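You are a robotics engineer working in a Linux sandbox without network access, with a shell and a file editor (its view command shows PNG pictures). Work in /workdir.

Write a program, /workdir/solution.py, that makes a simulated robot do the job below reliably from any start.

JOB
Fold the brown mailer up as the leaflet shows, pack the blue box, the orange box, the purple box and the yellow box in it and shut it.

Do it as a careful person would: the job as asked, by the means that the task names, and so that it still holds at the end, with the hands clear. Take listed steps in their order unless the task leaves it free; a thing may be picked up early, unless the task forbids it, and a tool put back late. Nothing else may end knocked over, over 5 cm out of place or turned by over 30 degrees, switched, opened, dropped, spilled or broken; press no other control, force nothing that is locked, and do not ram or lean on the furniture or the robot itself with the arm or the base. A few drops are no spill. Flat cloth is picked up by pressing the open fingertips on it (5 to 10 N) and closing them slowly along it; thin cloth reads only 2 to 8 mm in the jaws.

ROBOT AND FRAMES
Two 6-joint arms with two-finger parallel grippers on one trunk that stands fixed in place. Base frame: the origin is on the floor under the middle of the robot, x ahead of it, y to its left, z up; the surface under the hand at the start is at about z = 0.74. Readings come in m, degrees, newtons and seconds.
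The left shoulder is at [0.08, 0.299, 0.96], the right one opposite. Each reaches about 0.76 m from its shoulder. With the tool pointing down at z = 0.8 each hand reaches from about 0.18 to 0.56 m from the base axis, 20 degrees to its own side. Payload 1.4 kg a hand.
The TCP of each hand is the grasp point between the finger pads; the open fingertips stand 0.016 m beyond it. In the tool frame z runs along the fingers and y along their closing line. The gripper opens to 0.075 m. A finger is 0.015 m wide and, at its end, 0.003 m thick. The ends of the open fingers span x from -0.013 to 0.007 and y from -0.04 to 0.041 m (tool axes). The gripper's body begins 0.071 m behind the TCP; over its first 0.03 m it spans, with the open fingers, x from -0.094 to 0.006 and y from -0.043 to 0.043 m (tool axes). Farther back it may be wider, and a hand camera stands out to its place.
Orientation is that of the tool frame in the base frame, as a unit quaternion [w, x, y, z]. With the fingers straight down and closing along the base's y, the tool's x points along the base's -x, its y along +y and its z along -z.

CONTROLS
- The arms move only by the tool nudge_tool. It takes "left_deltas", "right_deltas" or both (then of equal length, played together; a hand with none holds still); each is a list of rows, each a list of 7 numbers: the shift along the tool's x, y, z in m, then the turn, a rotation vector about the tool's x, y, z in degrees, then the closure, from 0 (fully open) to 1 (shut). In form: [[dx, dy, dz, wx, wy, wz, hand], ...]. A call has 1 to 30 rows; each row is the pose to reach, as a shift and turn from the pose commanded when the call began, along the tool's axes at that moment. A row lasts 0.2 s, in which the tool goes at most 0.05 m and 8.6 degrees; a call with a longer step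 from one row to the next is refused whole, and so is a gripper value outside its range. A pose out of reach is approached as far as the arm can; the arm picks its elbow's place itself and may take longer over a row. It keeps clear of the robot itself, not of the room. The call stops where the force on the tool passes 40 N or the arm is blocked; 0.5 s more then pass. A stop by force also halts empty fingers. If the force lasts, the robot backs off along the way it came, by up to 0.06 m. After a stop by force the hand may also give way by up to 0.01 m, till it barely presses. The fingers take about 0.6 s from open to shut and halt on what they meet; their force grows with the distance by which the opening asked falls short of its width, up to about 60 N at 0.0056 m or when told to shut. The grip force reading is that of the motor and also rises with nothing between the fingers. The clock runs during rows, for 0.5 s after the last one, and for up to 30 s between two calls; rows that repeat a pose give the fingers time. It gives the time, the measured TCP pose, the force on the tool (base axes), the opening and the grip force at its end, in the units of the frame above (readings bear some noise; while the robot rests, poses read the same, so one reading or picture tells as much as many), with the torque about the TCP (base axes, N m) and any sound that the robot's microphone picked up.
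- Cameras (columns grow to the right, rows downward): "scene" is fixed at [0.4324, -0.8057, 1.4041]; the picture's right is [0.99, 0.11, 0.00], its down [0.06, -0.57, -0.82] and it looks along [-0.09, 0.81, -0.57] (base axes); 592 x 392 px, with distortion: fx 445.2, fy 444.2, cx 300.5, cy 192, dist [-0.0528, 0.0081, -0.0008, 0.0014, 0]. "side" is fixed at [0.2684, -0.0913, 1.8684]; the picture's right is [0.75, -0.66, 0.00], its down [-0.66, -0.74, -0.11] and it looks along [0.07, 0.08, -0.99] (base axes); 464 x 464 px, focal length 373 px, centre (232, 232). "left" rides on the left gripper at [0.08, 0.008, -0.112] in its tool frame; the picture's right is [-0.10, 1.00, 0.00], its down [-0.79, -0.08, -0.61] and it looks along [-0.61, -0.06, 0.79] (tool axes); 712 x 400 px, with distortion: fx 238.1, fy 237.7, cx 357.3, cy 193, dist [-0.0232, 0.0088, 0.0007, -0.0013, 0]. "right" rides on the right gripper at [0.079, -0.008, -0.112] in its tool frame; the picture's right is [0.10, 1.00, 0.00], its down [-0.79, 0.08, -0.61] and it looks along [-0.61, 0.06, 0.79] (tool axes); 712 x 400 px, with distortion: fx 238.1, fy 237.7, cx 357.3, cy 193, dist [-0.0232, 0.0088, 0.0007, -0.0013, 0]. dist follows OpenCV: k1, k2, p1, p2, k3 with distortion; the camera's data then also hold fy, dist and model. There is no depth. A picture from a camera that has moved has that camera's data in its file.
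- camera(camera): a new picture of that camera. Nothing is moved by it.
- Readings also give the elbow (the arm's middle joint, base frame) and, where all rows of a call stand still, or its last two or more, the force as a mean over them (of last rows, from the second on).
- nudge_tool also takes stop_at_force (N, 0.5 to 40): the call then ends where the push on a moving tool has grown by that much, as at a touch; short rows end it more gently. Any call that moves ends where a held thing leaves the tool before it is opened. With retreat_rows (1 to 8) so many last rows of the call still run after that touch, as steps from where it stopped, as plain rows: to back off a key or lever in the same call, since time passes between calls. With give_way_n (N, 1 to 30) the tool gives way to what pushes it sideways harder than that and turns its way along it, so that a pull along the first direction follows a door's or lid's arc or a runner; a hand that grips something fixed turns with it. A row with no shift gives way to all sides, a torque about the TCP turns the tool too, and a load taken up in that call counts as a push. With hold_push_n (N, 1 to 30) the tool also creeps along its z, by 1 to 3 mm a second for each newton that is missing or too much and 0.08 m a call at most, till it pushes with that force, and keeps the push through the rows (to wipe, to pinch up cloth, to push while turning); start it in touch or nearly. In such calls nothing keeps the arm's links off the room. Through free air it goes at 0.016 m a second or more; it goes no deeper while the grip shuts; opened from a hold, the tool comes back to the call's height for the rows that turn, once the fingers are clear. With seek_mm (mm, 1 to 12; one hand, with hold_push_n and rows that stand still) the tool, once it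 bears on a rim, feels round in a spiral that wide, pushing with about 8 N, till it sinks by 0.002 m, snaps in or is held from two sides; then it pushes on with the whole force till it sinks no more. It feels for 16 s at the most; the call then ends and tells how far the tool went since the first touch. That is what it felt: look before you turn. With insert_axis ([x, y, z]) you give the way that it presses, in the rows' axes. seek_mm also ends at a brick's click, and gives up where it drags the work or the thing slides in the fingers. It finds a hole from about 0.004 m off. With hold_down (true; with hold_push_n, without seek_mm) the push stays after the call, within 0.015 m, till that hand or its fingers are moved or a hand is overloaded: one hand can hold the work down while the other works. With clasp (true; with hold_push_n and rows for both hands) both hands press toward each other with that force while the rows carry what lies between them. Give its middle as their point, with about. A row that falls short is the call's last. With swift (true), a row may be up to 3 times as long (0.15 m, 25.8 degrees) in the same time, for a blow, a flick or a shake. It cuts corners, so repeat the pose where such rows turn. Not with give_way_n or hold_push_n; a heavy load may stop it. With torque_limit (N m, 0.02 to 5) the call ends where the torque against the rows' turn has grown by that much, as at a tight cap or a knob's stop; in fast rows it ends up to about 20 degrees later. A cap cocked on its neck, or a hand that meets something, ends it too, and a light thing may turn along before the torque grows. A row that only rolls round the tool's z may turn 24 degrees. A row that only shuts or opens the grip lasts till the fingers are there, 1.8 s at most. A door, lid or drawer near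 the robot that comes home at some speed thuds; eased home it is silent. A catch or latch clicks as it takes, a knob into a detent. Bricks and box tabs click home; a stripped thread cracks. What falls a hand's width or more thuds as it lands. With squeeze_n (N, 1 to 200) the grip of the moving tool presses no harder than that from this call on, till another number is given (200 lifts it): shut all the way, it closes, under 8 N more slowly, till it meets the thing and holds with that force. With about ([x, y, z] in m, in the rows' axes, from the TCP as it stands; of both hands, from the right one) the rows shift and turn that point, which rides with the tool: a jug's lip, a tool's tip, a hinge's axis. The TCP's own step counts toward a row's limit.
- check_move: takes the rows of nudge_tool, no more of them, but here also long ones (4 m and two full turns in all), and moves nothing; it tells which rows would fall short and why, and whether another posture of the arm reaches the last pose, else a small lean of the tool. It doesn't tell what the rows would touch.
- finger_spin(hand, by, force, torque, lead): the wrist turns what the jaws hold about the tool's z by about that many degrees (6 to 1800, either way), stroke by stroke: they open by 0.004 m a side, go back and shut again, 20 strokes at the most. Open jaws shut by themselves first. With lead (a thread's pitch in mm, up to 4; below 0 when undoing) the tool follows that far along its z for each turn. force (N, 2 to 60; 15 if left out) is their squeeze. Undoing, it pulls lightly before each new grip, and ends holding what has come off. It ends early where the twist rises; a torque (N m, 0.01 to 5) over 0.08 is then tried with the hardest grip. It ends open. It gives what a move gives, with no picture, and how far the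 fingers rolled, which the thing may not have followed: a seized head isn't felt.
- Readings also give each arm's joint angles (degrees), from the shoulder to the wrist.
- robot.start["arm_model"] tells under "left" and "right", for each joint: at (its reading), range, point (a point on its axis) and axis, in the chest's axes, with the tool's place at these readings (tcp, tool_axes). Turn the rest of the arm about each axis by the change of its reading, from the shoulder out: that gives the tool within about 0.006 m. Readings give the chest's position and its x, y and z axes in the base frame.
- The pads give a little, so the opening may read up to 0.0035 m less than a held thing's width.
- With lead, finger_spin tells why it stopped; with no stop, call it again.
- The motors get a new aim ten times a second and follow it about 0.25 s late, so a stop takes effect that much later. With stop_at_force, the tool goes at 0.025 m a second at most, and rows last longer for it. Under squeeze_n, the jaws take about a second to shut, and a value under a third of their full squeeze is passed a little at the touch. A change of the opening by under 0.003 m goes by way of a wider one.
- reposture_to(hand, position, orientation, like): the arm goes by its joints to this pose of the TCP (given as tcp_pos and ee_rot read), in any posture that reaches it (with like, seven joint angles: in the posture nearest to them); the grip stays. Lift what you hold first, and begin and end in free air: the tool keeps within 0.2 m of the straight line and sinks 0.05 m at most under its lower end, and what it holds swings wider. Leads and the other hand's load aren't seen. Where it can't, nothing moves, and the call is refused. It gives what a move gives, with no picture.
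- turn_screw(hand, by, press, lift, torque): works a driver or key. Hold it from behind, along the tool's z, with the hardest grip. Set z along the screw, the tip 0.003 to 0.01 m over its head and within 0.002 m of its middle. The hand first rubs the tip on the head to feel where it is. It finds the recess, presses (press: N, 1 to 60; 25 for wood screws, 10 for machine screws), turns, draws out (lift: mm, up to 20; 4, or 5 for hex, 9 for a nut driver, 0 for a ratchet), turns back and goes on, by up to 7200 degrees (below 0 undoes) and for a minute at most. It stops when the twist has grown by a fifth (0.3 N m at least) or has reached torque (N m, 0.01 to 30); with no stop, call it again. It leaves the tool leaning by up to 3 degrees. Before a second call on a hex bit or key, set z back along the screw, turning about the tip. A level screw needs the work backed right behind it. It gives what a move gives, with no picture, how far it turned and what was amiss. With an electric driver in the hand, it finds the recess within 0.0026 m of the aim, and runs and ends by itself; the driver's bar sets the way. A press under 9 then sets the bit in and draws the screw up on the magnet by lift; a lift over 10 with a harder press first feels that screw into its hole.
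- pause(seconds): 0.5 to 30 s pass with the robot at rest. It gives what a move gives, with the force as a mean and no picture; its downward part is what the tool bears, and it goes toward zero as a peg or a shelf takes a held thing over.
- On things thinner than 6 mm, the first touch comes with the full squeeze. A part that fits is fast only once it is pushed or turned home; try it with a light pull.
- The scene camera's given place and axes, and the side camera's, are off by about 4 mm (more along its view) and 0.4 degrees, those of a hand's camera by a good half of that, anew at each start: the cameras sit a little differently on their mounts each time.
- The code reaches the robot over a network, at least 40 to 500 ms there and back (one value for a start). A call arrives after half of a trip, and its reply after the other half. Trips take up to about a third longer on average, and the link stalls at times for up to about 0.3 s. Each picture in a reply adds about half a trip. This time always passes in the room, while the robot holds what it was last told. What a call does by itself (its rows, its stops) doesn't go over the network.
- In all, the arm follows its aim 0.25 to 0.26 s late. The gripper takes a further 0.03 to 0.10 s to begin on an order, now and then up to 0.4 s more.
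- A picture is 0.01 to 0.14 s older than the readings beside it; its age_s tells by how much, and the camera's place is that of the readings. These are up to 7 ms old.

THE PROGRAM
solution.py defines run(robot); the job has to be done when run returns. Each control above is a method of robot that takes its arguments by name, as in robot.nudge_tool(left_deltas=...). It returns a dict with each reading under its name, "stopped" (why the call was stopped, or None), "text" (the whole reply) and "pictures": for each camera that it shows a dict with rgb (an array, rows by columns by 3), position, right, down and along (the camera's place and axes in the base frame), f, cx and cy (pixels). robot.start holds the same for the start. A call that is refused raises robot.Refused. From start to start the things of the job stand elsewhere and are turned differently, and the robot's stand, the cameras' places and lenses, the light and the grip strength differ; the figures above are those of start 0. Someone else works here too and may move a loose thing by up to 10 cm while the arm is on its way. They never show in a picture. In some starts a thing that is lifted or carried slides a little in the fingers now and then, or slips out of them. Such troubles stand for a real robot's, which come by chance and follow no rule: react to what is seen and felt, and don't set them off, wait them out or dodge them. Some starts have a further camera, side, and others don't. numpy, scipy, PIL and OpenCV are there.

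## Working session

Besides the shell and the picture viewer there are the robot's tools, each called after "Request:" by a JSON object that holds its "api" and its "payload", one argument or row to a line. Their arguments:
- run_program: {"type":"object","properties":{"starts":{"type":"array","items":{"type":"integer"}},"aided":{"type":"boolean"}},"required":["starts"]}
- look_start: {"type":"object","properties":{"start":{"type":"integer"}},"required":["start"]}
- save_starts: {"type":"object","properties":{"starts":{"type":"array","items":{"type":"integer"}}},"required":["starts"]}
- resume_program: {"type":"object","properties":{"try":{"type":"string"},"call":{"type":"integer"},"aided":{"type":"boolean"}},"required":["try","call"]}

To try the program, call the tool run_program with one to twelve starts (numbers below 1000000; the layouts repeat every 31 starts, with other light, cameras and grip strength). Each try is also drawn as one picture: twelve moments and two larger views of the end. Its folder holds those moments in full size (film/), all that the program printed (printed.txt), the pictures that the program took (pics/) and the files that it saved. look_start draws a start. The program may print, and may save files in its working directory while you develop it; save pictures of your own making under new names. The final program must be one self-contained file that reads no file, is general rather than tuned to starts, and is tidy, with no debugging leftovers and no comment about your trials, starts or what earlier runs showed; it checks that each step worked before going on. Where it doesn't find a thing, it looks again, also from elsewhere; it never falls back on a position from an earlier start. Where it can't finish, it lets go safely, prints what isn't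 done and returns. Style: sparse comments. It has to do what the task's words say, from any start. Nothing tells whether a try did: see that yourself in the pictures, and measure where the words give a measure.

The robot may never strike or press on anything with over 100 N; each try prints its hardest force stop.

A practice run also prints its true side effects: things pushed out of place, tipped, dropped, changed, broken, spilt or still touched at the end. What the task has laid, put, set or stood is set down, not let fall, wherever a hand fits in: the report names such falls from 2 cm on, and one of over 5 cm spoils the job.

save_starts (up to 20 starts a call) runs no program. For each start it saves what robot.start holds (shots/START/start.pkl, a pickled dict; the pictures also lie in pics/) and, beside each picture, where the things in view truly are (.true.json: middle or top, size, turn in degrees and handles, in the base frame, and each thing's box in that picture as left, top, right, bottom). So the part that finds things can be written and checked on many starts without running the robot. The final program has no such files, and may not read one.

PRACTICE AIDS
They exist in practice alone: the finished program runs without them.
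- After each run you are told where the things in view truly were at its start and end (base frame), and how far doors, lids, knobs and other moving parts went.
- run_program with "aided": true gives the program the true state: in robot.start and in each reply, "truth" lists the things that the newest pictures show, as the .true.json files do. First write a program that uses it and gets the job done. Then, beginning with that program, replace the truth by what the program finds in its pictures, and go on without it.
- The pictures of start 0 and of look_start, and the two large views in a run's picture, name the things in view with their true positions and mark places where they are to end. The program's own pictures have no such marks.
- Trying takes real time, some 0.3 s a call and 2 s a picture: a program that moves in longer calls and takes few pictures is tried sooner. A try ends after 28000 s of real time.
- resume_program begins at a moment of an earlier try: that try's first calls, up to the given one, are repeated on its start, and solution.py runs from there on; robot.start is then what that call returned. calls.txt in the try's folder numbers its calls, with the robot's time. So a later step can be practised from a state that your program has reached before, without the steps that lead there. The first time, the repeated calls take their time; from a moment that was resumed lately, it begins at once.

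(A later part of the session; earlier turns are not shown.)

Request:
{"api": "run_program", "payload": {
  "starts": [86,87,88,89,90,91,92,93,94,95,96,97],
  "aided": true
}}

```text
start 86: the program ran to its end; ended at 1344 s after 635 calls; force stops 1, the hardest at 40 N; side effects: none; picture: runs/105_start86/film.png
truly, at the start (base frame, m): brown mailer middle [0.465, -0.056, 0.741], turned -130.0 degrees; blue box middle [0.383, 0.2, 0.757], turned 48.0 degrees; brown mailer inside top [0.468, -0.059, 0.743], turned -130.0 degrees; orange box middle [0.504, 0.227, 0.754], turned -76.0 degrees; purple box middle [0.337, -0.33, 0.754], turned 138.0 degrees; yellow box middle [0.512, -0.368, 0.751], turned -176.0 degrees; brown mailer right inner wall middle [0.342, -0.204, 0.741], turned to 0.0 degrees (shut 90.0, open 0.0); brown mailer right wall top middle [0.361, -0.18, 0.741], turned to 0.0 degrees (shut 90.0, open 0.0); brown mailer right front ear middle [0.322, -0.099, 0.741], turned to -0.0 degrees (shut 90.0, open 0.0); brown mailer right outer wall middle [0.381, -0.157, 0.741], turned to -0.0 degrees (shut 90.0, open 0.0); brown mailer front wall middle [0.401, -0.002, 0.741], turned to 0.0 degrees (shut 90.0, open 0.0); brown mailer right back ear middle [0.449, -0.205, 0.741], turned to 0.0 degrees (shut 90.0, open 0.0); brown mailer left front ear middle [0.481, 0.093, 0.741], turned to -0.0 degrees (shut 90.0, open 0.0); brown mailer right lid wing middle [0.522, -0.249, 0.741], turned to 0.0 degrees (shut 90.0, open 0.0); brown mailer back wall middle [0.53, -0.11, 0.741], turned to -0.0 degrees (shut 90.0, open 0.0); brown mailer left outer wall middle [0.549, 0.045, 0.741], turned to -0.0 degrees (shut 90.0, open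 0.0)
truly, at the end (base frame, m): brown mailer middle [0.405, -0.001, 0.741], turned -91.0 degrees; blue box middle [0.386, 0.028, 0.76], turned 89.0 degrees; brown mailer inside top [0.409, -0.001, 0.743], turned -91.0 degrees; orange box middle [0.43, 0.036, 0.757], turned -88.0 degrees; purple box middle [0.427, -0.041, 0.757], turned -91.0 degrees; yellow box middle [0.384, -0.056, 0.754], turned -91.0 degrees; brown mailer right wall top middle [0.403, -0.102, 0.796], turned to 92.1 degrees (shut 90.0, open 0.0); brown mailer left wall top middle [0.406, 0.099, 0.796], turned to 91.8 degrees (shut 90.0, open 0.0); brown mailer right outer wall middle [0.403, -0.105, 0.769], turned to 89.5 degrees (shut 90.0, open 0.0); brown mailer left outer wall middle [0.406, 0.102, 0.769], turned to 89.5 degrees (shut 90.0, open 0.0); brown mailer right lid wing middle [0.403, -0.094, 0.774], turned to 88.9 degrees (shut 90.0, open 0.0); brown mailer left lid wing middle [0.406, 0.091, 0.774], turned to 88.9 degrees (shut 90.0, open 0.0); brown mailer right inner wall middle [0.403, -0.098, 0.769], turned to 87.1 degrees (shut 90.0, open 0.0); brown mailer left inner wall middle [0.406, 0.095, 0.769], turned to 87.5 degrees (shut 90.0, open 0.0); brown mailer lid middle [0.405, -0.001, 0.794], turned to 91.0 degrees (shut 90.0, open 0.0); brown mailer front wall middle [0.348, 0.0, 0.769], turned to 89.0 degrees (shut 90.0, open 0.0)
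truly, parts that move: brown mailer right inner wall turns from 90 (shut) to 0 (open) degrees: 0 at the start, -3.2 to 111.2 on the way, 87.1 at the end; brown mailer right wall top turns from 90 (shut) to 0 (open) degrees: 0 at the start, 0 to 99.5 on the way, 92.1 at the end; brown mailer right front ear turns from 90 (shut) to 0 (open) degrees: -0 at the start, -78.9 to 151.9 on the way, 89.5 at the end; brown mailer right outer wall turns from 90 (shut) to 0 (open) degrees: -0 at the start, -0.1 to 90.4 on the way, 89.5 at the end; brown mailer front wall turns from 90 (shut) to 0 (open) degrees: 0 at the start, 0 to 161.7 on the way, 89 at the end; brown mailer right back ear turns from 90 (shut) to 0 (open) degrees: 0 at the start, -78.8 to 148 on the way, 89.5 at the end; brown mailer left front ear turns from 90 (shut) to 0 (open) degrees: -0 at the start, -78.9 to 149 on the way, 89.5 at the end; brown mailer right lid wing turns from 90 (shut) to 0 (open) degrees: 0 at the start, 0 to 163.1 on the way, 88.9 at the end

start 87: the program ran to its end; ended at 1293 s after 624 calls; force stops 0; side effects: none; picture: runs/105_start87/film.png
truly, at the start (base frame, m): brown mailer middle [0.392, 0.004, 0.741], turned -82.0 degrees; blue box middle [0.586, 0.296, 0.757], turned 94.0 degrees; brown mailer inside top [0.396, 0.004, 0.743], turned -82.0 degrees; orange box middle [0.395, 0.273, 0.754], turned 25.0 degrees; purple box middle [0.413, -0.335, 0.754], turned 159.0 degrees; yellow box middle [0.602, -0.182, 0.751], turned -147.0 degrees; brown mailer right front ear middle [0.327, -0.131, 0.741], turned to -0.0 degrees (shut 90.0, open 0.0); brown mailer front wall middle [0.309, -0.007, 0.741], turned to 0.0 degrees (shut 90.0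, open 0.0); brown mailer right outer wall middle [0.41, -0.126, 0.741], turned to -0.0 degrees (shut 90.0, open 0.0); brown mailer right wall top middle [0.414, -0.157, 0.741], turned to 0.0 degrees (shut 90.0, open 0.0); brown mailer right inner wall middle [0.418, -0.187, 0.741], turned to 0.0 degrees (shut 90.0, open 0.0); brown mailer left front ear middle [0.293, 0.116, 0.741], turned to -0.0 degrees (shut 90.0, open 0.0); brown mailer right back ear middle [0.491, -0.109, 0.741], turned to 0.0 degrees (shut 90.0, open 0.0); brown mailer back wall middle [0.475, 0.015, 0.741], turned to -0.0 degrees (shut 90.0, open 0.0); brown mailer left outer wall middle [0.374, 0.134, 0.741], turned to -0.0 degrees (shut 90.0, open 0.0); brown mailer left inner wall middle [0.366, 0.194, 0.741], turned to 0.0 degrees (shut 90.0, open 0.0)
truly, at the end (base frame, m): brown mailer middle [0.401, -0.003, 0.741], turned -90.0 degrees; blue box middle [0.38, 0.029, 0.76], turned 90.0 degrees; brown mailer inside top [0.405, -0.003, 0.743], turned -90.0 degrees; orange box middle [0.425, 0.037, 0.757], turned -89.0 degrees; purple box middle [0.425, -0.039, 0.757], turned -91.0 degrees; brown mailer right wall top middle [0.402, -0.103, 0.796], turned to 92.0 degrees (shut 90.0, open 0.0); brown mailer left wall top middle [0.401, 0.098, 0.796], turned to 91.9 degrees (shut 90.0, open 0.0); brown mailer right outer wall middle [0.402, -0.106, 0.769], turned to 89.5 degrees (shut 90.0, open 0.0); brown mailer right lid wing middle [0.402, -0.095, 0.774], turned to 88.9 degrees (shut 90.0, open 0.0); brown mailer right inner wall middle [0.402, -0.099, 0.769], turned to 87.2 degrees (shut 90.0, open 0.0); brown mailer left outer wall middle [0.401, 0.101, 0.769], turned to 89.5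 degrees (shut 90.0, open 0.0); brown mailer left lid wing middle [0.401, 0.09, 0.774], turned to 88.9 degrees (shut 90.0, open 0.0); brown mailer left inner wall middle [0.401, 0.094, 0.769], turned to 87.3 degrees (shut 90.0, open 0.0); brown mailer lid middle [0.402, -0.003, 0.794], turned to 91.0 degrees (shut 90.0, open 0.0); brown mailer front wall middle [0.344, -0.003, 0.769], turned to 89.0 degrees (shut 90.0, open 0.0); brown mailer tuck flap middle [0.347, -0.003, 0.768], turned to 88.6 degrees (shut 90.0, open 0.0)
truly, parts that move: brown mailer right front ear turns from 90 (shut) to 0 (open) degrees: -0 at the start, -78.9 to 149.5 on the way, 89.5 at the end; brown mailer front wall turns from 90 (shut) to 0 (open) degrees: 0 at the start, 0 to 161.6 on the way, 89 at the end; brown mailer right outer wall turns from 90 (shut) to 0 (open) degrees: -0 at the start, -0.1 to 90.4 on the way, 89.5 at the end; brown mailer right wall top turns from 90 (shut) to 0 (open) degrees: 0 at the start, 0 to 101 on the way, 92 at the end; brown mailer right inner wall turns from 90 (shut) to 0 (open) degrees: 0 at the start, -2.5 to 109.1 on the way, 87.2 at the end; brown mailer left front ear turns from 90 (shut) to 0 (open) degrees: -0 at the start, -78.9 to 148.9 on the way, 89.5 at the end; brown mailer right back ear turns from 90 (shut) to 0 (open) degrees: 0 at the start, -78.8 to 147.1 on the way, 89.5 at the end; brown mailer back wall turns from 90 (shut) to 0 (open) degrees: -0 at the start, -0.1 to 162.7 on the way, 91.4 at the end

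start 88: the program ran to its end; ended at 1540 s after 657 calls; force stops 0; side effects: none; picture: runs/105_start88/film.png
truly, at the start (base frame, m): brown mailer middle [0.441, -0.153, 0.741], turned -30.0 degrees; blue box middle [0.472, 0.197, 0.757], turned 60.0 degrees; brown mailer inside top [0.443, -0.15, 0.743], turned -30.0 degrees; orange box middle [0.626, 0.141, 0.754], turned -135.0 degrees; purple box middle [0.344, -0.312, 0.754], turned 113.0 degrees; yellow box middle [0.539, -0.414, 0.751], turned 24.0 degrees; brown mailer left front ear middle [0.292, -0.163, 0.741], turned to -0.0 degrees (shut 90.0, open 0.0); brown mailer front wall middle [0.4, -0.226, 0.741], turned to 0.0 degrees (shut 90.0, open 0.0); brown mailer left outer wall middle [0.327, -0.088, 0.741], turned to -0.0 degrees (shut 90.0, open 0.0); brown mailer left wall top middle [0.3, -0.073, 0.741], turned to 0.0 degrees (shut 90.0, open 0.0); brown mailer left inner wall middle [0.274, -0.058, 0.741], turned to 0.0 degrees (shut 90.0, open 0.0); brown mailer right front ear middle [0.509, -0.287, 0.741], turned to -0.0 degrees (shut 90.0, open 0.0); brown mailer left back ear middle [0.374, -0.019, 0.741], turned to 0.0 degrees (shut 90.0, open 0.0); brown mailer back wall middle [0.483, -0.08, 0.741], turned to -0.0 degrees (shut 90.0, open 0.0); brown mailer right outer wall middle [0.555, -0.218, 0.741], turned to -0.0 degrees (shut 90.0, open 0.0); brown mailer right wall top middle [0.582, -0.233, 0.741], turned to 0.0 degrees (shut 90.0, open 0.0)
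truly, at the end (base frame, m): brown mailer middle [0.405, 0.004, 0.741], turned -91.0 degrees; blue box middle [0.384, 0.035, 0.76], turned 90.0 degrees; brown mailer inside top [0.409, 0.004, 0.743], turned -91.0 degrees; orange box middle [0.427, 0.04, 0.757], turned -90.0 degrees; purple box middle [0.429, -0.036, 0.757], turned 89.0 degrees; brown mailer left wall top middle [0.406, 0.104, 0.796], turned to 91.6 degrees (shut 90.0, open 0.0); brown mailer right wall top middle [0.403, -0.096, 0.796], turned to 92.4 degrees (shut 90.0, open 0.0); brown mailer left outer wall middle [0.406, 0.108, 0.769], turned to 89.5 degrees (shut 90.0, open 0.0); brown mailer right outer wall middle [0.403, -0.1, 0.769], turned to 89.5 degrees (shut 90.0, open 0.0); brown mailer left lid wing middle [0.406, 0.096, 0.774], turned to 88.9 degrees (shut 90.0, open 0.0); brown mailer right lid wing middle [0.403, -0.088, 0.774], turned to 89.1 degrees (shut 90.0, open 0.0); brown mailer left inner wall middle [0.406, 0.1, 0.769], turned to 87.6 degrees (shut 90.0, open 0.0); brown mailer right inner wall middle [0.403, -0.092, 0.769], turned to 86.9 degrees (shut 90.0, open 0.0); brown mailer lid middle [0.405, 0.004, 0.794], turned to 91.0 degrees (shut 90.0, open 0.0); brown mailer front wall middle [0.348, 0.005, 0.769], turned to 89.0 degrees (shut 90.0, open 0.0); brown mailer tuck flap middle [0.351, 0.005, 0.768], turned to 88.6 degrees (shut 90.0, open 0.0)
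truly, parts that move: brown mailer left front ear turns from 90 (shut) to 0 (open) degrees: -0 at the start, -78.9 to 149 on the way, 89.5 at the end; brown mailer front wall turns from 90 (shut) to 0 (open) degrees: 0 at the start, 0 to 161.6 on the way, 89 at the end; brown mailer left outer wall turns from 90 (shut) to 0 (open) degrees: -0 at the start, -0.1 to 90.4 on the way, 89.5 at the end; brown mailer left wall top turns from 90 (shut) to 0 (open) degrees: 0 at the start, 0 to 99.6 on the way, 91.6 at the end; brown mailer left inner wall turns from 90 (shut) to 0 (open) degrees: 0 at the start, -2.6 to 110.2 on the way, 87.6 at the end; brown mailer right front ear turns from 90 (shut) to 0 (open) degrees: -0 at the start, -78.9 to 151.2 on the way, 89.5 at the end; brown mailer left back ear turns from 90 (shut) to 0 (open) degrees: 0 at the start, -78.8 to 149.2 on the way, 89.5 at the end; brown mailer back wall turns from 90 (shut) to 0 (open) degrees: -0 at the start, -0 to 162.4 on the way, 91.4 at the end

start 89: the program ran to its end; ended at 1347 s after 663 calls; force stops 0; side effects: none; picture: runs/105_start89/film.png
truly, at the start (base frame, m): brown mailer middle [0.418, 0.102, 0.741], turned -89.0 degrees; blue box middle [0.583, 0.314, 0.757], turned 171.0 degrees; brown mailer inside top [0.422, 0.102, 0.743], turned -89.0 degrees; orange box middle [0.402, 0.42, 0.754], turned -93.0 degrees; purple box middle [0.579, -0.159, 0.754], turned -143.0 degrees; yellow box middle [0.417, -0.221, 0.751], turned -18.0 degrees; brown mailer left front ear middle [0.334, 0.226, 0.741], turned to -0.0 degrees (shut 90.0, open 0.0); brown mailer left outer wall middle [0.417, 0.233, 0.741], turned to -0.0 degrees (shut 90.0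, open 0.0); brown mailer right front ear middle [0.337, -0.024, 0.741], turned to -0.0 degrees (shut 90.0, open 0.0); brown mailer left wall top middle [0.416, 0.264, 0.741], turned to 0.0 degrees (shut 90.0, open 0.0); brown mailer left inner wall middle [0.416, 0.294, 0.741], turned to 0.0 degrees (shut 90.0, open 0.0); brown mailer front wall middle [0.334, 0.101, 0.741], turned to 0.0 degrees (shut 90.0, open 0.0); brown mailer right wall top middle [0.42, -0.06, 0.741], turned to 0.0 degrees (shut 90.0, open 0.0); brown mailer right outer wall middle [0.42, -0.029, 0.741], turned to -0.0 degrees (shut 90.0, open 0.0); brown mailer left back ear middle [0.499, 0.228, 0.741], turned to 0.0 degrees (shut 90.0, open 0.0); brown mailer right inner wall middle [0.42, -0.09, 0.741], turned to 0.0 degrees (shut 90.0, open 0.0)
truly, at the end (base frame, m): brown mailer middle [0.401, 0.001, 0.741], turned -90.0 degrees; blue box middle [0.378, 0.039, 0.76], turned 91.0 degrees; brown mailer inside top [0.405, 0.001, 0.743], turned -90.0 degrees; orange box middle [0.42, 0.043, 0.757], turned -90.0 degrees; purple box middle [0.424, -0.039, 0.757], turned -90.0 degrees; brown mailer right wall top middle [0.401, -0.099, 0.796], turned to 93.1 degrees (shut 90.0, open 0.0); brown mailer left wall top middle [0.4, 0.101, 0.796], turned to 92.2 degrees (shut 90.0, open 0.0); brown mailer right outer wall middle [0.401, -0.102, 0.769], turned to 89.5 degrees (shut 90.0, open 0.0); brown mailer right lid wing middle [0.401, -0.091, 0.774], turned to 88.9 degrees (shut 90.0, open 0.0); brown mailer right inner wall middle [0.401, -0.095, 0.769], turned to 86.1 degrees (shut 90.0, open 0.0); brown mailer left outer wall middle [0.4, 0.105, 0.769], turned to 89.5 degrees (shut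 90.0, open 0.0); brown mailer left lid wing middle [0.4, 0.093, 0.774], turned to 90.9 degrees (shut 90.0, open 0.0); brown mailer left inner wall middle [0.4, 0.098, 0.769], turned to 87.1 degrees (shut 90.0, open 0.0); brown mailer lid middle [0.401, 0.001, 0.794], turned to 90.9 degrees (shut 90.0, open 0.0); brown mailer front wall middle [0.344, 0.001, 0.769], turned to 88.5 degrees (shut 90.0, open 0.0); brown mailer tuck flap middle [0.347, 0.001, 0.768], turned to 88.6 degrees (shut 90.0, open 0.0)
truly, parts that move: brown mailer left front ear turns from 90 (shut) to 0 (open) degrees: -0 at the start, -78.9 to 154.3 on the way, 89.5 at the end; brown mailer left outer wall turns from 90 (shut) to 0 (open) degrees: -0 at the start, -0.1 to 90.5 on the way, 89.5 at the end; brown mailer right front ear turns from 90 (shut) to 0 (open) degrees: -0 at the start, -78.9 to 141.9 on the way, 89.5 at the end; brown mailer left wall top turns from 90 (shut) to 0 (open) degrees: 0 at the start, 0 to 99.8 on the way, 92.2 at the end; brown mailer left inner wall turns from 90 (shut) to 0 (open) degrees: 0 at the start, -3.7 to 111.3 on the way, 87.1 at the end; brown mailer front wall turns from 90 (shut) to 0 (open) degrees: 0 at the start, 0 to 161.6 on the way, 88.5 at the end; brown mailer right wall top turns from 90 (shut) to 0 (open) degrees: 0 at the start, 0 to 104.4 on the way, 93.1 at the end; brown mailer right outer wall turns from 90 (shut) to 0 (open) degrees: -0 at the start, -4 to 90.5 on the way, 89.5 at the end

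start 90: the program ran to its end; ended at 1518 s after 724 calls; force stops 1, the hardest at 40 N; side effects: none; picture: runs/105_start90/film.png
truly, at the start (base frame, m): brown mailer middle [0.378, -0.059, 0.741], turned 149.0 degrees; blue box middle [0.323, 0.246, 0.757], turned -15.0 degrees; brown mailer inside top [0.376, -0.062, 0.743], turned 149.0 degrees; orange box middle [0.459, 0.124, 0.754], turned 152.0 degrees; purple box middle [0.545, -0.36, 0.754], turned 120.0 degrees; yellow box middle [0.244, -0.381, 0.751], turned -63.0 degrees; brown mailer left lid wing middle [0.388, -0.26, 0.741], turned to 0.0 degrees (shut 90.0, open 0.0); brown mailer lid middle [0.292, -0.201, 0.741], turned to -0.0 degrees (shut 90.0, open 0.0); brown mailer tuck flap middle [0.252, -0.269, 0.741], turned to -0.0 degrees (shut 90.0, open 0.0); brown mailer back wall middle [0.335, -0.131, 0.741], turned to -0.0 degrees (shut 90.0, open 0.0); brown mailer left back ear middle [0.442, -0.194, 0.741], turned to 0.0 degrees (shut 90.0, open 0.0); brown mailer right wall top middle [0.239, 0.025, 0.741], turned to 0.0 degrees (shut 90.0, open 0.0); brown mailer right front ear middle [0.313, 0.077, 0.741], turned to -0.0 degrees (shut 90.0, open 0.0); brown mailer right outer wall middle [0.265, 0.009, 0.741], turned to -0.0 degrees (shut 90.0, open 0.0); brown mailer right inner wall middle [0.213, 0.04, 0.741], turned to 0.0 degrees (shut 90.0, open 0.0); brown mailer right lid wing middle [0.196, -0.145, 0.741], turned to 0.0 degrees (shut 90.0, open 0.0)
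truly, at the end (base frame, m): brown mailer middle [0.404, 0.0, 0.741], turned -91.0 degrees; blue box middle [0.388, 0.035, 0.76], turned -91.0 degrees; brown mailer inside top [0.408, 0.0, 0.743], turned -91.0 degrees; orange box middle [0.431, 0.038, 0.757], turned 91.0 degrees; purple box middle [0.425, -0.042, 0.757], turned 89.0 degrees; yellow box middle [0.382, -0.055, 0.754], turned -91.0 degrees; brown mailer right wall top middle [0.402, -0.1, 0.796], turned to 93.2 degrees (shut 90.0, open 0.0); brown mailer left wall top middle [0.405, 0.101, 0.796], turned to 92.3 degrees (shut 90.0, open 0.0); brown mailer right outer wall middle [0.402, -0.103, 0.769], turned to 89.5 degrees (shut 90.0, open 0.0); brown mailer left outer wall middle [0.405, 0.104, 0.769], turned to 89.5 degrees (shut 90.0, open 0.0); brown mailer right lid wing middle [0.402, -0.092, 0.774], turned to 89.3 degrees (shut 90.0, open 0.0); brown mailer right inner wall middle [0.402, -0.096, 0.769], turned to 86.1 degrees (shut 90.0, open 0.0); brown mailer left lid wing middle [0.405, 0.093, 0.774], turned to 89.4 degrees (shut 90.0, open 0.0); brown mailer left inner wall middle [0.405, 0.097, 0.769], turned to 87.0 degrees (shut 90.0, open 0.0); brown mailer lid middle [0.404, 0.0, 0.794], turned to 91.0 degrees (shut 90.0, open 0.0); brown mailer front wall middle [0.347, 0.001, 0.769], turned to 89.0 degrees (shut 90.0, open 0.0)
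truly, parts that move: brown mailer left lid wing turns from 90 (shut) to 0 (open) degrees: 0 at the start, -8.7 to 165.4 on the way, 89.4 at the end; brown mailer lid turns from 90 (shut) to 0 (open) degrees: -0 at the start, -47.8 to 91.1 on the way, 91 at the end; brown mailer tuck flap turns from 90 (shut) to 0 (open) degrees: -0 at the start, -0.9 to 124.6 on the way, 88.6 at the end; brown mailer back wall turns from 90 (shut) to 0 (open) degrees: -0 at the start, -0.4 to 162.5 on the way, 84.9 at the end; brown mailer left back ear turns from 90 (shut) to 0 (open) degrees: 0 at the start, -78.8 to 150.8 on the way, 89.5 at the end; brown mailer right wall top turns from 90 (shut) to 0 (open) degrees: 0 at the start, 0 to 99.1 on the way, 93.2 at the end; brown mailer right front ear turns from 90 (shut) to 0 (open) degrees: -0 at the start, -78.9 to 150.9 on the way, 89.5 at the end; brown mailer right outer wall turns from 90 (shut) to 0 (open) degrees: -0 at the start, -0.1 to 90.4 on the way, 89.5 at the end

start 91: the program ran to its end; ended at 1412 s after 636 calls; force stops 0; side effects: none; picture: runs/105_start91/film.png
truly, at the start (base frame, m): brown mailer middle [0.444, 0.013, 0.741], turned -62.0 degrees; blue box middle [0.429, 0.294, 0.757], turned 45.0 degrees; brown mailer inside top [0.447, 0.015, 0.743], turned -62.0 degrees; orange box middle [0.57, 0.333, 0.754], turned 86.0 degrees; purple box middle [0.457, -0.353, 0.754], turned 55.0 degrees; yellow box middle [0.531, -0.267, 0.751], turned -31.0 degrees; brown mailer front wall middle [0.369, -0.026, 0.741], turned to 0.0 degrees (shut 90.0, open 0.0); brown mailer right front ear middle [0.428, -0.136, 0.741], turned to -0.0 degrees (shut 90.0, open 0.0);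 brown mailer left front ear middle [0.313, 0.085, 0.741], turned to -0.0 degrees (shut 90.0, open 0.0); brown mailer right outer wall middle [0.504, -0.103, 0.741], turned to -0.0 degrees (shut 90.0, open 0.0); brown mailer right wall top middle [0.519, -0.13, 0.741], turned to 0.0 degrees (shut 90.0, open 0.0); brown mailer right inner wall middle [0.533, -0.157, 0.741], turned to 0.0 degrees (shut 90.0, open 0.0); brown mailer left outer wall middle [0.383, 0.129, 0.741], turned to -0.0 degrees (shut 90.0, open 0.0); brown mailer back wall middle [0.518, 0.052, 0.741], turned to -0.0 degrees (shut 90.0, open 0.0); brown mailer right back ear middle [0.575, -0.059, 0.741], turned to 0.0 degrees (shut 90.0, open 0.0); brown mailer left wall top middle [0.369, 0.157, 0.741], turned to 0.0 degrees (shut 90.0, open 0.0)
truly, at the end (base frame, m): brown mailer middle [0.399, 0.0, 0.741], turned -90.0 degrees; blue box middle [0.382, 0.029, 0.76], turned 90.0 degrees; brown mailer inside top [0.403, 0.0, 0.743], turned -90.0 degrees; orange box middle [0.429, 0.041, 0.757], turned 94.0 degrees; purple box middle [0.425, -0.04, 0.757], turned 89.0 degrees; brown mailer left wall top middle [0.4, 0.1, 0.796], turned to 93.1 degrees (shut 90.0, open 0.0); brown mailer right wall top middle [0.399, -0.1, 0.796], turned to 93.7 degrees (shut 90.0, open 0.0); brown mailer left outer wall middle [0.4, 0.103, 0.769], turned to 89.5 degrees (shut 90.0, open 0.0); brown mailer right outer wall middle [0.399, -0.104, 0.769], turned to 89.5 degrees (shut 90.0, open 0.0); brown mailer left lid wing middle [0.4, 0.092, 0.774], turned to 89.3 degrees (shut 90.0, open 0.0); brown mailer left inner wall middle [0.4, 0.096, 0.769], turned to 86.1 degrees (shut 90.0, open 0.0); brown mailer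 right lid wing middle [0.399, -0.092, 0.774], turned to 89.2 degrees (shut 90.0, open 0.0); brown mailer right inner wall middle [0.399, -0.097, 0.769], turned to 85.6 degrees (shut 90.0, open 0.0); brown mailer lid middle [0.4, 0.0, 0.794], turned to 90.9 degrees (shut 90.0, open 0.0); brown mailer front wall middle [0.343, 0.0, 0.769], turned to 89.0 degrees (shut 90.0, open 0.0); brown mailer tuck flap middle [0.346, 0.0, 0.768], turned to 88.6 degrees (shut 90.0, open 0.0)
truly, parts that move: brown mailer front wall turns from 90 (shut) to 0 (open) degrees: 0 at the start, 0 to 161.5 on the way, 89 at the end; brown mailer right front ear turns from 90 (shut) to 0 (open) degrees: -0 at the start, -78.9 to 147.5 on the way, 89.5 at the end; brown mailer left front ear turns from 90 (shut) to 0 (open) degrees: -0 at the start, -78.9 to 151.5 on the way, 89.5 at the end; brown mailer right outer wall turns from 90 (shut) to 0 (open) degrees: -0 at the start, -0.1 to 90.4 on the way, 89.5 at the end; brown mailer right wall top turns from 90 (shut) to 0 (open) degrees: 0 at the start, 0 to 99.9 on the way, 93.7 at the end; brown mailer right inner wall turns from 90 (shut) to 0 (open) degrees: 0 at the start, -3.5 to 111.5 on the way, 85.6 at the end; brown mailer left outer wall turns from 90 (shut) to 0 (open) degrees: -0 at the start, -0.4 to 90.5 on the way, 89.5 at the end; brown mailer back wall turns from 90 (shut) to 0 (open) degrees: -0 at the start, -0 to 162.4 on the way, 91.4 at the end

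start 92: the program ran to its end; ended at 1551 s after 747 calls; force stops 4, the hardest at 40 N; side effects: none; picture: runs/105_start92/film.png
truly, at the start (base frame, m): brown mailer middle [0.451, 0.077, 0.741], turned 94.0 degrees; blue box middle [0.452, 0.384, 0.757], turned -136.0 degrees; brown mailer inside top [0.447, 0.076, 0.743], turned 94.0 degrees; orange box middle [0.295, 0.353, 0.754], turned -57.0 degrees; purple box middle [0.413, -0.301, 0.754], turned -93.0 degrees; yellow box middle [0.273, -0.14, 0.751], turned -2.0 degrees; brown mailer left lid wing middle [0.291, -0.047, 0.741], turned to 0.0 degrees (shut 90.0, open 0.0); brown mailer right inner wall middle [0.438, 0.268, 0.741], turned to 0.0 degrees (shut 90.0, open 0.0); brown mailer right wall top middle [0.44, 0.238, 0.741], turned to 0.0 degrees (shut 90.0, open 0.0); brown mailer right back ear middle [0.36, 0.195, 0.741], turned to 0.0 degrees (shut 90.0, open 0.0); brown mailer left back ear middle [0.377, -0.053, 0.741], turned to 0.0 degrees (shut 90.0, open 0.0); brown mailer lid middle [0.285, 0.065, 0.741], turned to -0.0 degrees (shut 90.0, open 0.0); brown mailer right outer wall middle [0.442, 0.207, 0.741], turned to -0.0 degrees (shut 90.0, open 0.0); brown mailer tuck flap middle [0.206, 0.06, 0.741], turned to -0.0 degrees (shut 90.0, open 0.0); brown mailer right lid wing middle [0.276, 0.177, 0.741], turned to 0.0 degrees (shut 90.0, open 0.0); brown mailer back wall middle [0.367, 0.071, 0.741], turned to -0.0 degrees (shut 90.0, open 0.0)
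truly, at the end (base frame, m): brown mailer middle [0.408, 0.001, 0.741], turned -92.0 degrees; blue box middle [0.392, 0.033, 0.76], turned 88.0 degrees; brown mailer inside top [0.412, 0.001, 0.743], turned -92.0 degrees; orange box middle [0.435, 0.037, 0.757], turned -91.0 degrees; purple box middle [0.434, -0.034, 0.757], turned -92.0 degrees; brown mailer left wall top middle [0.41, 0.102, 0.796], turned to 92.4 degrees (shut 90.0, open 0.0); brown mailer right wall top middle [0.405, -0.099, 0.796], turned to 92.1 degrees (shut 90.0, open 0.0); brown mailer left outer wall middle [0.41, 0.105, 0.769], turned to 89.5 degrees (shut 90.0, open 0.0); brown mailer right outer wall middle [0.405, -0.102, 0.769], turned to 89.5 degrees (shut 90.0, open 0.0); brown mailer left lid wing middle [0.41, 0.093, 0.774], turned to 89.9 degrees (shut 90.0, open 0.0); brown mailer left inner wall middle [0.41, 0.098, 0.769], turned to 86.8 degrees (shut 90.0, open 0.0); brown mailer right lid wing middle [0.405, -0.091, 0.774], turned to 88.9 degrees (shut 90.0, open 0.0); brown mailer right inner wall middle [0.405, -0.095, 0.769], turned to 87.2 degrees (shut 90.0, open 0.0); brown mailer lid middle [0.408, 0.001, 0.794], turned to 91.0 degrees (shut 90.0, open 0.0); brown mailer front wall middle [0.351, 0.003, 0.769], turned to 89.0 degrees (shut 90.0, open 0.0); brown mailer tuck flap middle [0.354, 0.003, 0.768], turned to 88.6 degrees (shut 90.0, open 0.0)
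truly, parts that move: brown mailer left lid wing turns from 90 (shut) to 0 (open) degrees: 0 at the start, -0.2 to 163.8 on the way, 89.9 at the end; brown mailer right inner wall turns from 90 (shut) to 0 (open) degrees: 0 at the start, -0.8 to 111.5 on the way, 87.2 at the end; brown mailer right wall top turns from 90 (shut) to 0 (open) degrees: 0 at the start, 0 to 98.9 on the way, 92.1 at the end; brown mailer right back ear turns from 90 (shut) to 0 (open) degrees: 0 at the start, -78.8 to 147.7 on the way, 89.5 at the end; brown mailer left back ear turns from 90 (shut) to 0 (open) degrees: 0 at the start, -78.8 to 148.7 on the way, 89.5 at the end; brown mailer lid turns from 90 (shut) to 0 (open) degrees: -0 at the start, -47.8 to 91.1 on the way, 91 at the end; brown mailer right outer wall turns from 90 (shut) to 0 (open) degrees: -0 at the start, -1 to 90.5 on the way, 89.5 at the end; brown mailer tuck flap turns from 90 (shut) to 0 (open) degrees: -0 at the start, -1.3 to 124.5 on the way, 88.6 at the end

start 93: the program ran to its end; ended at 1374 s after 662 calls; force stops 0; side effects: none; picture: runs/105_start93/film.png
truly, at the start (base frame, m): brown mailer middle [0.367, 0.074, 0.741], turned -57.0 degrees; blue box middle [0.437, 0.413, 0.757], turned -144.0 degrees; brown mailer inside top [0.37, 0.076, 0.743], turned -57.0 degrees; orange box middle [0.533, 0.366, 0.754], turned -100.0 degrees; purple box middle [0.547, -0.188, 0.754], turned 52.0 degrees; yellow box middle [0.363, -0.308, 0.751], turned 104.0 degrees; brown mailer front wall middle [0.296, 0.029, 0.741], turned to 0.0 degrees (shut 90.0, open 0.0); brown mailer right front ear middle [0.365, -0.076, 0.741], turned to -0.0 degrees (shut 90.0, open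 0.0); brown mailer right outer wall middle [0.438, -0.036, 0.741], turned to -0.0 degrees (shut 90.0, open 0.0); brown mailer right wall top middle [0.455, -0.062, 0.741], turned to 0.0 degrees (shut 90.0, open 0.0); brown mailer left front ear middle [0.23, 0.134, 0.741], turned to -0.0 degrees (shut 90.0, open 0.0); brown mailer right inner wall middle [0.471, -0.088, 0.741], turned to 0.0 degrees (shut 90.0, open 0.0); brown mailer left outer wall middle [0.296, 0.184, 0.741], turned to -0.0 degrees (shut 90.0, open 0.0); brown mailer back wall middle [0.438, 0.12, 0.741], turned to -0.0 degrees (shut 90.0, open 0.0); brown mailer right back ear middle [0.504, 0.014, 0.741], turned to 0.0 degrees (shut 90.0, open 0.0); brown mailer left wall top middle [0.279, 0.21, 0.741], turned to 0.0 degrees (shut 90.0, open 0.0)
truly, at the end (base frame, m): brown mailer middle [0.407, -0.001, 0.741], turned -91.0 degrees; blue box middle [0.389, 0.029, 0.76], turned 88.0 degrees; brown mailer inside top [0.411, -0.001, 0.743], turned -91.0 degrees; orange box middle [0.435, 0.035, 0.757], turned -90.0 degrees; purple box middle [0.43, -0.04, 0.757], turned 89.0 degrees; brown mailer right wall top middle [0.405, -0.102, 0.796], turned to 92.6 degrees (shut 90.0, open 0.0); brown mailer left wall top middle [0.41, 0.099, 0.796], turned to 92.1 degrees (shut 90.0, open 0.0); brown mailer right outer wall middle [0.405, -0.105, 0.769], turned to 89.5 degrees (shut 90.0, open 0.0); brown mailer left outer wall middle [0.41, 0.102, 0.769], turned to 89.5 degrees (shut 90.0, open 0.0); brown mailer right lid wing middle [0.405, -0.094, 0.774], turned to 88.9 degrees (shut 90.0, open 0.0); brown mailer right inner wall middle [0.405, -0.098, 0.769], turned to 86.6 degrees (shut 90.0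, open 0.0); brown mailer left lid wing middle [0.41, 0.091, 0.774], turned to 88.9 degrees (shut 90.0, open 0.0); brown mailer left inner wall middle [0.41, 0.095, 0.769], turned to 87.2 degrees (shut 90.0, open 0.0); brown mailer lid middle [0.408, -0.001, 0.794], turned to 91.0 degrees (shut 90.0, open 0.0); brown mailer front wall middle [0.35, 0.0, 0.769], turned to 89.0 degrees (shut 90.0, open 0.0); brown mailer tuck flap middle [0.353, 0.0, 0.768], turned to 88.6 degrees (shut 90.0, open 0.0)
truly, parts that move: brown mailer front wall turns from 90 (shut) to 0 (open) degrees: 0 at the start, 0 to 161.3 on the way, 89 at the end; brown mailer right front ear turns from 90 (shut) to 0 (open) degrees: -0 at the start, -78.9 to 151.2 on the way, 89.5 at the end; brown mailer right outer wall turns from 90 (shut) to 0 (open) degrees: -0 at the start, -0.1 to 90.4 on the way, 89.5 at the end; brown mailer right wall top turns from 90 (shut) to 0 (open) degrees: 0 at the start, 0 to 98.9 on the way, 92.6 at the end; brown mailer left front ear turns from 90 (shut) to 0 (open) degrees: -0 at the start, -78.9 to 147.5 on the way, 89.5 at the end; brown mailer right inner wall turns from 90 (shut) to 0 (open) degrees: 0 at the start, -1.6 to 111 on the way, 86.6 at the end; brown mailer left outer wall turns from 90 (shut) to 0 (open) degrees: -0 at the start, -0.1 to 90.5 on the way, 89.5 at the end; brown mailer back wall turns from 90 (shut) to 0 (open) degrees: -0 at the start, -0 to 162.4 on the way, 91.4 at the end

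start 94: the program ran to its end; ended at 1367 s after 648 calls; force stops 0; side effects: none; picture: runs/105_start94/film.png
truly, at the start (base frame, m): brown mailer middle [0.363, -0.055, 0.741], turned -78.0 degrees; blue box middle [0.485, 0.222, 0.757], turned 90.0 degrees; brown mailer inside top [0.367, -0.054, 0.743], turned -78.0 degrees; orange box middle [0.466, 0.354, 0.754], turned -106.0 degrees; purple box middle [0.545, -0.231, 0.754], turned -30.0 degrees; yellow box middle [0.418, -0.349, 0.751], turned 141.0 degrees; brown mailer left wall top middle [0.33, 0.104, 0.741], turned to 0.0 degrees (shut 90.0, open 0.0); brown mailer left outer wall middle [0.336, 0.074, 0.741], turned to -0.0 degrees (shut 90.0, open 0.0); brown mailer left inner wall middle [0.324, 0.133, 0.741], turned to 0.0 degrees (shut 90.0, open 0.0); brown mailer right front ear middle [0.308, -0.194, 0.741], turned to -0.0 degrees (shut 90.0, open 0.0); brown mailer front wall middle [0.281, -0.072, 0.741], turned to 0.0 degrees (shut 90.0, open 0.0); brown mailer left front ear middle [0.257, 0.05, 0.741], turned to -0.0 degrees (shut 90.0, open 0.0); brown mailer right outer wall middle [0.39, -0.183, 0.741], turned to -0.0 degrees (shut 90.0, open 0.0); brown mailer left back ear middle [0.419, 0.084, 0.741], turned to 0.0 degrees (shut 90.0, open 0.0); brown mailer right wall top middle [0.397, -0.213, 0.741], turned to 0.0 degrees (shut 90.0, open 0.0); brown mailer right inner wall middle [0.403, -0.243, 0.741], turned to 0.0 degrees (shut 90.0, open 0.0)
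truly, at the end (base frame, m): brown mailer middle [0.401, -0.002, 0.741], turned -90.0 degrees; blue box middle [0.381, 0.031, 0.76], turned 89.0 degrees; brown mailer inside top [0.405, -0.002, 0.743], turned -90.0 degrees; orange box middle [0.425, 0.041, 0.757], turned -90.0 degrees; purple box middle [0.424, -0.039, 0.757], turned 88.0 degrees; brown mailer right wall top middle [0.4, -0.102, 0.796], turned to 92.6 degrees (shut 90.0, open 0.0); brown mailer left wall top middle [0.401, 0.098, 0.796], turned to 92.1 degrees (shut 90.0, open 0.0); brown mailer right outer wall middle [0.4, -0.106, 0.769], turned to 89.5 degrees (shut 90.0, open 0.0); brown mailer right lid wing middle [0.4, -0.094, 0.774], turned to 89.1 degrees (shut 90.0, open 0.0); brown mailer right inner wall middle [0.4, -0.098, 0.769], turned to 86.7 degrees (shut 90.0, open 0.0); brown mailer left outer wall middle [0.401, 0.101, 0.769], turned to 89.5 degrees (shut 90.0, open 0.0); brown mailer left lid wing middle [0.401, 0.09, 0.774], turned to 88.9 degrees (shut 90.0, open 0.0); brown mailer left inner wall middle [0.401, 0.094, 0.769], turned to 87.1 degrees (shut 90.0, open 0.0); brown mailer lid middle [0.401, -0.002, 0.794], turned to 91.0 degrees (shut 90.0, open 0.0); brown mailer front wall middle [0.344, -0.002, 0.769], turned to 89.0 degrees (shut 90.0, open 0.0); brown mailer tuck flap middle [0.347, -0.002, 0.768], turned to 88.6 degrees (shut 90.0, open 0.0)
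truly, parts that move: brown mailer left wall top turns from 90 (shut) to 0 (open) degrees: 0 at the start, 0 to 99 on the way, 92.1 at the end; brown mailer left outer wall turns from 90 (shut) to 0 (open) degrees: -0 at the start, -0.1 to 90.4 on the way, 89.5 at the end; brown mailer left inner wall turns from 90 (shut) to 0 (open) degrees: 0 at the start, -2 to 110.6 on the way, 87.1 at the end; brown mailer right front ear turns from 90 (shut) to 0 (open) degrees: -0 at the start, -78.8 to 150.8 on the way, 89.5 at the end; brown mailer front wall turns from 90 (shut) to 0 (open) degrees: 0 at the start, 0 to 161.6 on the way, 89 at the end; brown mailer left front ear turns from 90 (shut) to 0 (open) degrees: -0 at the start, -78.9 to 149.8 on the way, 89.5 at the end; brown mailer right outer wall turns from 90 (shut) to 0 (open) degrees: -0 at the start, -3.2 to 90.4 on the way, 89.5 at the end; brown mailer left back ear turns from 90 (shut) to 0 (open) degrees: 0 at the start, -78.8 to 147.2 on the way, 89.5 at the end

start 95: the program ran to its end; ended at 1322 s after 658 calls; force stops 1, the hardest at 40 N; side effects: none; picture: runs/105_start95/film.png
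truly, at the start (base frame, m): brown mailer middle [0.44, 0.054, 0.741], turned -103.0 degrees; blue box middle [0.383, 0.377, 0.757], turned -138.0 degrees; brown mailer inside top [0.444, 0.053, 0.743], turned -103.0 degrees; orange box middle [0.609, 0.283, 0.754], turned 18.0 degrees; purple box middle [0.306, -0.275, 0.754], turned 67.0 degrees; yellow box middle [0.458, -0.296, 0.751], turned -3.0 degrees; brown mailer front wall middle [0.359, 0.072, 0.741], turned to 0.0 degrees (shut 90.0, open 0.0); brown mailer left front ear middle [0.387, 0.193, 0.741], turned to -0.0 degrees (shut 90.0, open 0.0); brown mailer right front ear middle [0.333, -0.05, 0.741], turned to -0.0 degrees (shut 90.0, open 0.0); brown mailer right wall top middle [0.405, -0.104, 0.741], turned to 0.0 degrees (shut 90.0, open 0.0); brown mailer left outer wall middle [0.469, 0.182, 0.741], turned to -0.0 degrees (shut 90.0, open 0.0); brown mailer right inner wall middle [0.399, -0.134, 0.741], turned to 0.0 degrees (shut 90.0, open 0.0); brown mailer right outer wall middle [0.412, -0.074, 0.741], turned to -0.0 degrees (shut 90.0, open 0.0); brown mailer left wall top middle [0.476, 0.212, 0.741], turned to 0.0 degrees (shut 90.0, open 0.0); brown mailer left inner wall middle [0.482, 0.241, 0.741], turned to 0.0 degrees (shut 90.0, open 0.0); brown mailer back wall middle [0.523, 0.035, 0.741], turned to -0.0 degrees (shut 90.0, open 0.0)
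truly, at the end (base frame, m): brown mailer middle [0.405, 0.001, 0.741], turned -90.0 degrees; blue box middle [0.383, 0.032, 0.76], turned 90.0 degrees; brown mailer inside top [0.409, 0.001, 0.743], turned -90.0 degrees; orange box middle [0.428, 0.038, 0.757], turned -89.0 degrees; purple box middle [0.43, -0.037, 0.757], turned 89.0 degrees; brown mailer right wall top middle [0.405, -0.099, 0.796], turned to 92.7 degrees (shut 90.0, open 0.0); brown mailer left wall top middle [0.405, 0.102, 0.796], turned to 91.7 degrees (shut 90.0, open 0.0); brown mailer right outer wall middle [0.405, -0.102, 0.769], turned to 89.5 degrees (shut 90.0, open 0.0); brown mailer left outer wall middle [0.405, 0.105, 0.769], turned to 89.5 degrees (shut 90.0, open 0.0); brown mailer right lid wing middle [0.404, -0.091, 0.774], turned to 89.1 degrees (shut 90.0, open 0.0); brown mailer right inner wall middle [0.405, -0.095, 0.769], turned to 86.5 degrees (shut 90.0, open 0.0); brown mailer left lid wing middle [0.405, 0.094, 0.774], turned to 88.9 degrees (shut 90.0, open 0.0); brown mailer left inner wall middle [0.405, 0.098, 0.769], turned to 87.5 degrees (shut 90.0, open 0.0); brown mailer lid middle [0.405, 0.001, 0.794], turned to 91.0 degrees (shut 90.0, open 0.0); brown mailer front wall middle [0.348, 0.002, 0.769], turned to 89.0 degrees (shut 90.0, open 0.0); brown mailer tuck flap middle [0.351, 0.002, 0.768], turned to 88.6 degrees (shut 90.0, open 0.0)
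truly, parts that move: brown mailer front wall turns from 90 (shut) to 0 (open) degrees: 0 at the start, 0 to 160.6 on the way, 89 at the end; brown mailer left front ear turns from 90 (shut) to 0 (open) degrees: -0 at the start, -77.7 to 151.6 on the way, 89.5 at the end; brown mailer right front ear turns from 90 (shut) to 0 (open) degrees: -0 at the start, -77.7 to 149.4 on the way, 89.5 at the end; brown mailer right wall top turns from 90 (shut) to 0 (open) degrees: 0 at the start, 0 to 102.9 on the way, 92.7 at the end; brown mailer left outer wall turns from 90 (shut) to 0 (open) degrees: -0 at the start, -0.1 to 90.4 on the way, 89.5 at the end; brown mailer right inner wall turns from 90 (shut) to 0 (open) degrees: 0 at the start, -5.5 to 111.5 on the way, 86.5 at the end; brown mailer right outer wall turns from 90 (shut) to 0 (open) degrees: -0 at the start, -0.1 to 90.4 on the way, 89.5 at the end; brown mailer left wall top turns from 90 (shut) to 0 (open) degrees: 0 at the start, 0 to 99.5 on the way, 91.7 at the end

start 96: the program ran to its end; ended at 1364 s after 648 calls; force stops 0; side effects: none; picture: runs/105_start96/film.png
truly, at the start (base frame, m): brown mailer middle [0.37, -0.067, 0.741], turned -55.0 degrees; blue box middle [0.466, 0.239, 0.757], turned 107.0 degrees; brown mailer inside top [0.373, -0.065, 0.743], turned -55.0 degrees; orange box middle [0.303, 0.238, 0.754], turned 122.0 degrees; purple box middle [0.27, -0.422, 0.754], turned -116.0 degrees; yellow box middle [0.513, -0.409, 0.751], turned 100.0 degrees; brown mailer right front ear middle [0.373, -0.216, 0.741], turned to -0.0 degrees (shut 90.0, open 0.0); brown mailer left wall top middle [0.278, 0.066, 0.741], turned to 0.0 degrees (shut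 90.0, open 0.0); brown mailer left back ear middle [0.367, 0.083, 0.741], turned to 0.0 degrees (shut 90.0, open 0.0); brown mailer left outer wall middle [0.295, 0.041, 0.741], turned to -0.0 degrees (shut 90.0, open 0.0); brown mailer left inner wall middle [0.261, 0.091, 0.741], turned to 0.0 degrees (shut 90.0, open 0.0); brown mailer right outer wall middle [0.444, -0.175, 0.741], turned to -0.0 degrees (shut 90.0, open 0.0); brown mailer right wall top middle [0.462, -0.2, 0.741], turned to 0.0 degrees (shut 90.0, open 0.0); brown mailer right inner wall middle [0.479, -0.225, 0.741], turned to 0.0 degrees (shut 90.0, open 0.0); brown mailer left front ear middle [0.231, -0.011, 0.741], turned to -0.0 degrees (shut 90.0, open 0.0); brown mailer left lid wing middle [0.444, 0.121, 0.741], turned to 0.0 degrees (shut 90.0, open 0.0)
truly, at the end (base frame, m): brown mailer middle [0.397, 0.002, 0.741], turned -91.0 degrees; blue box middle [0.38, 0.035, 0.76], turned 88.0 degrees; brown mailer inside top [0.401, 0.002, 0.743], turned -91.0 degrees; orange box middle [0.422, 0.04, 0.757], turned 90.0 degrees; purple box middle [0.421, -0.04, 0.757], turned -91.0 degrees; yellow box middle [0.376, -0.049, 0.754], turned 89.0 degrees; brown mailer right wall top middle [0.394, -0.098, 0.796], turned to 94.9 degrees (shut 90.0, open 0.0); brown mailer left wall top middle [0.399, 0.102, 0.796], turned to 92.1 degrees (shut 90.0, open 0.0); brown mailer right outer wall middle [0.394, -0.102, 0.769], turned to 89.5 degrees (shut 90.0, open 0.0); brown mailer left outer wall middle [0.399, 0.105, 0.769], turned to 89.5 degrees (shut 90.0, open 0.0); brown mailer right lid wing middle [0.394, -0.091, 0.774], turned to 89.0 degrees (shut 90.0, open 0.0); brown mailer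 left lid wing middle [0.399, 0.094, 0.774], turned to 89.2 degrees (shut 90.0, open 0.0); brown mailer right inner wall middle [0.394, -0.095, 0.769], turned to 85.1 degrees (shut 90.0, open 0.0); brown mailer left inner wall middle [0.399, 0.098, 0.769], turned to 87.2 degrees (shut 90.0, open 0.0); brown mailer lid middle [0.397, 0.002, 0.794], turned to 91.0 degrees (shut 90.0, open 0.0); brown mailer front wall middle [0.34, 0.003, 0.769], turned to 89.0 degrees (shut 90.0, open 0.0)
truly, parts that move: brown mailer right front ear turns from 90 (shut) to 0 (open) degrees: -0 at the start, -78.9 to 150.2 on the way, 89.5 at the end; brown mailer left wall top turns from 90 (shut) to 0 (open) degrees: 0 at the start, 0 to 100 on the way, 92.1 at the end; brown mailer left back ear turns from 90 (shut) to 0 (open) degrees: 0 at the start, -78.8 to 148.7 on the way, 89.5 at the end; brown mailer left outer wall turns from 90 (shut) to 0 (open) degrees: -0 at the start, -0.5 to 90.5 on the way, 89.5 at the end; brown mailer left inner wall turns from 90 (shut) to 0 (open) degrees: 0 at the start, -2 to 111.3 on the way, 87.2 at the end; brown mailer right outer wall turns from 90 (shut) to 0 (open) degrees: -0 at the start, -0.2 to 90.4 on the way, 89.5 at the end; brown mailer right wall top turns from 90 (shut) to 0 (open) degrees: 0 at the start, 0 to 104.6 on the way, 94.9 at the end; brown mailer right inner wall turns from 90 (shut) to 0 (open) degrees: 0 at the start, -5 to 100.2 on the way, 85.1 at the end

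start 97: the program ran to its end; ended at 1470 s after 647 calls; force stops 0; side effects: none; picture: runs/105_start97/film.png
truly, at the start (base frame, m): brown mailer middle [0.295, -0.005, 0.741], turned -83.0 degrees; blue box middle [0.448, 0.279, 0.757], turned -79.0 degrees; brown mailer inside top [0.299, -0.004, 0.743], turned -83.0 degrees; orange box middle [0.321, 0.304, 0.754], turned 77.0 degrees; purple box middle [0.204, -0.248, 0.754], turned 33.0 degrees; yellow box middle [0.406, -0.206, 0.751], turned 57.0 degrees; brown mailer right outer wall middle [0.312, -0.135, 0.741], turned to -0.0 degrees (shut 90.0, open 0.0); brown mailer right wall top middle [0.316, -0.165, 0.741], turned to 0.0 degrees (shut 90.0, open 0.0); brown mailer right inner wall middle [0.32, -0.196, 0.741], turned to 0.0 degrees (shut 90.0, open 0.0); brown mailer right back ear middle [0.393, -0.118, 0.741], turned to 0.0 degrees (shut 90.0, open 0.0); brown mailer right front ear middle [0.229, -0.139, 0.741], turned to -0.0 degrees (shut 90.0, open 0.0); brown mailer back wall middle [0.378, 0.006, 0.741], turned to -0.0 degrees (shut 90.0, open 0.0); brown mailer front wall middle [0.212, -0.016, 0.741], turned to 0.0 degrees (shut 90.0, open 0.0); brown mailer right lid wing middle [0.476, -0.094, 0.741], turned to 0.0 degrees (shut 90.0, open 0.0); brown mailer lid middle [0.46, 0.017, 0.741], turned to -0.0 degrees (shut 90.0, open 0.0); brown mailer left outer wall middle [0.278, 0.125, 0.741], turned to -0.0 degrees (shut 90.0, open 0.0)
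truly, at the end (base frame, m): brown mailer middle [0.413, 0.001, 0.741], turned -90.0 degrees; blue box middle [0.395, 0.031, 0.76], turned -90.0 degrees; brown mailer inside top [0.417, 0.001, 0.743], turned -90.0 degrees; orange box middle [0.439, 0.039, 0.757], turned 91.0 degrees; purple box middle [0.442, -0.038, 0.757], turned 89.0 degrees; brown mailer right wall top middle [0.413, -0.099, 0.796], turned to 92.5 degrees (shut 90.0, open 0.0); brown mailer left wall top middle [0.413, 0.101, 0.796], turned to 92.6 degrees (shut 90.0, open 0.0); brown mailer right outer wall middle [0.413, -0.102, 0.769], turned to 89.5 degrees (shut 90.0, open 0.0); brown mailer left outer wall middle [0.413, 0.105, 0.769], turned to 89.5 degrees (shut 90.0, open 0.0); brown mailer right lid wing middle [0.413, -0.091, 0.774], turned to 88.9 degrees (shut 90.0, open 0.0); brown mailer right inner wall middle [0.413, -0.095, 0.769], turned to 86.8 degrees (shut 90.0, open 0.0); brown mailer left lid wing middle [0.413, 0.094, 0.774], turned to 88.9 degrees (shut 90.0, open 0.0); brown mailer left inner wall middle [0.413, 0.098, 0.769], turned to 86.7 degrees (shut 90.0, open 0.0); brown mailer lid middle [0.413, 0.001, 0.794], turned to 91.0 degrees (shut 90.0, open 0.0); brown mailer front wall middle [0.356, 0.001, 0.769], turned to 89.0 degrees (shut 90.0, open 0.0); brown mailer tuck flap middle [0.359, 0.001, 0.768], turned to 88.6 degrees (shut 90.0, open 0.0)
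truly, parts that move: brown mailer right outer wall turns from 90 (shut) to 0 (open) degrees: -0 at the start, -3.7 to 90.4 on the way, 89.5 at the end; brown mailer right wall top turns from 90 (shut) to 0 (open) degrees: 0 at the start, -0.3 to 100.8 on the way, 92.5 at the end; brown mailer right inner wall turns from 90 (shut) to 0 (open) degrees: 0 at the start, -6 to 109.2 on the way, 86.8 at the end; brown mailer right back ear turns from 90 (shut) to 0 (open) degrees: 0 at the start, -78.8 to 151.5 on the way, 89.5 at the end; brown mailer right front ear turns from 90 (shut) to 0 (open) degrees: -0 at the start, -78.9 to 144.7 on the way, 89.5 at the end; brown mailer back wall turns from 90 (shut) to 0 (open) degrees: -0 at the start, -0.2 to 162.5 on the way, 84.8 at the end; brown mailer front wall turns from 90 (shut) to 0 (open) degrees: 0 at the start, 0 to 161.5 on the way, 89 at the end; brown mailer right lid wing turns from 90 (shut) to 0 (open) degrees: 0 at the start, -0.3 to 163.2 on the way, 88.9 at the end
```

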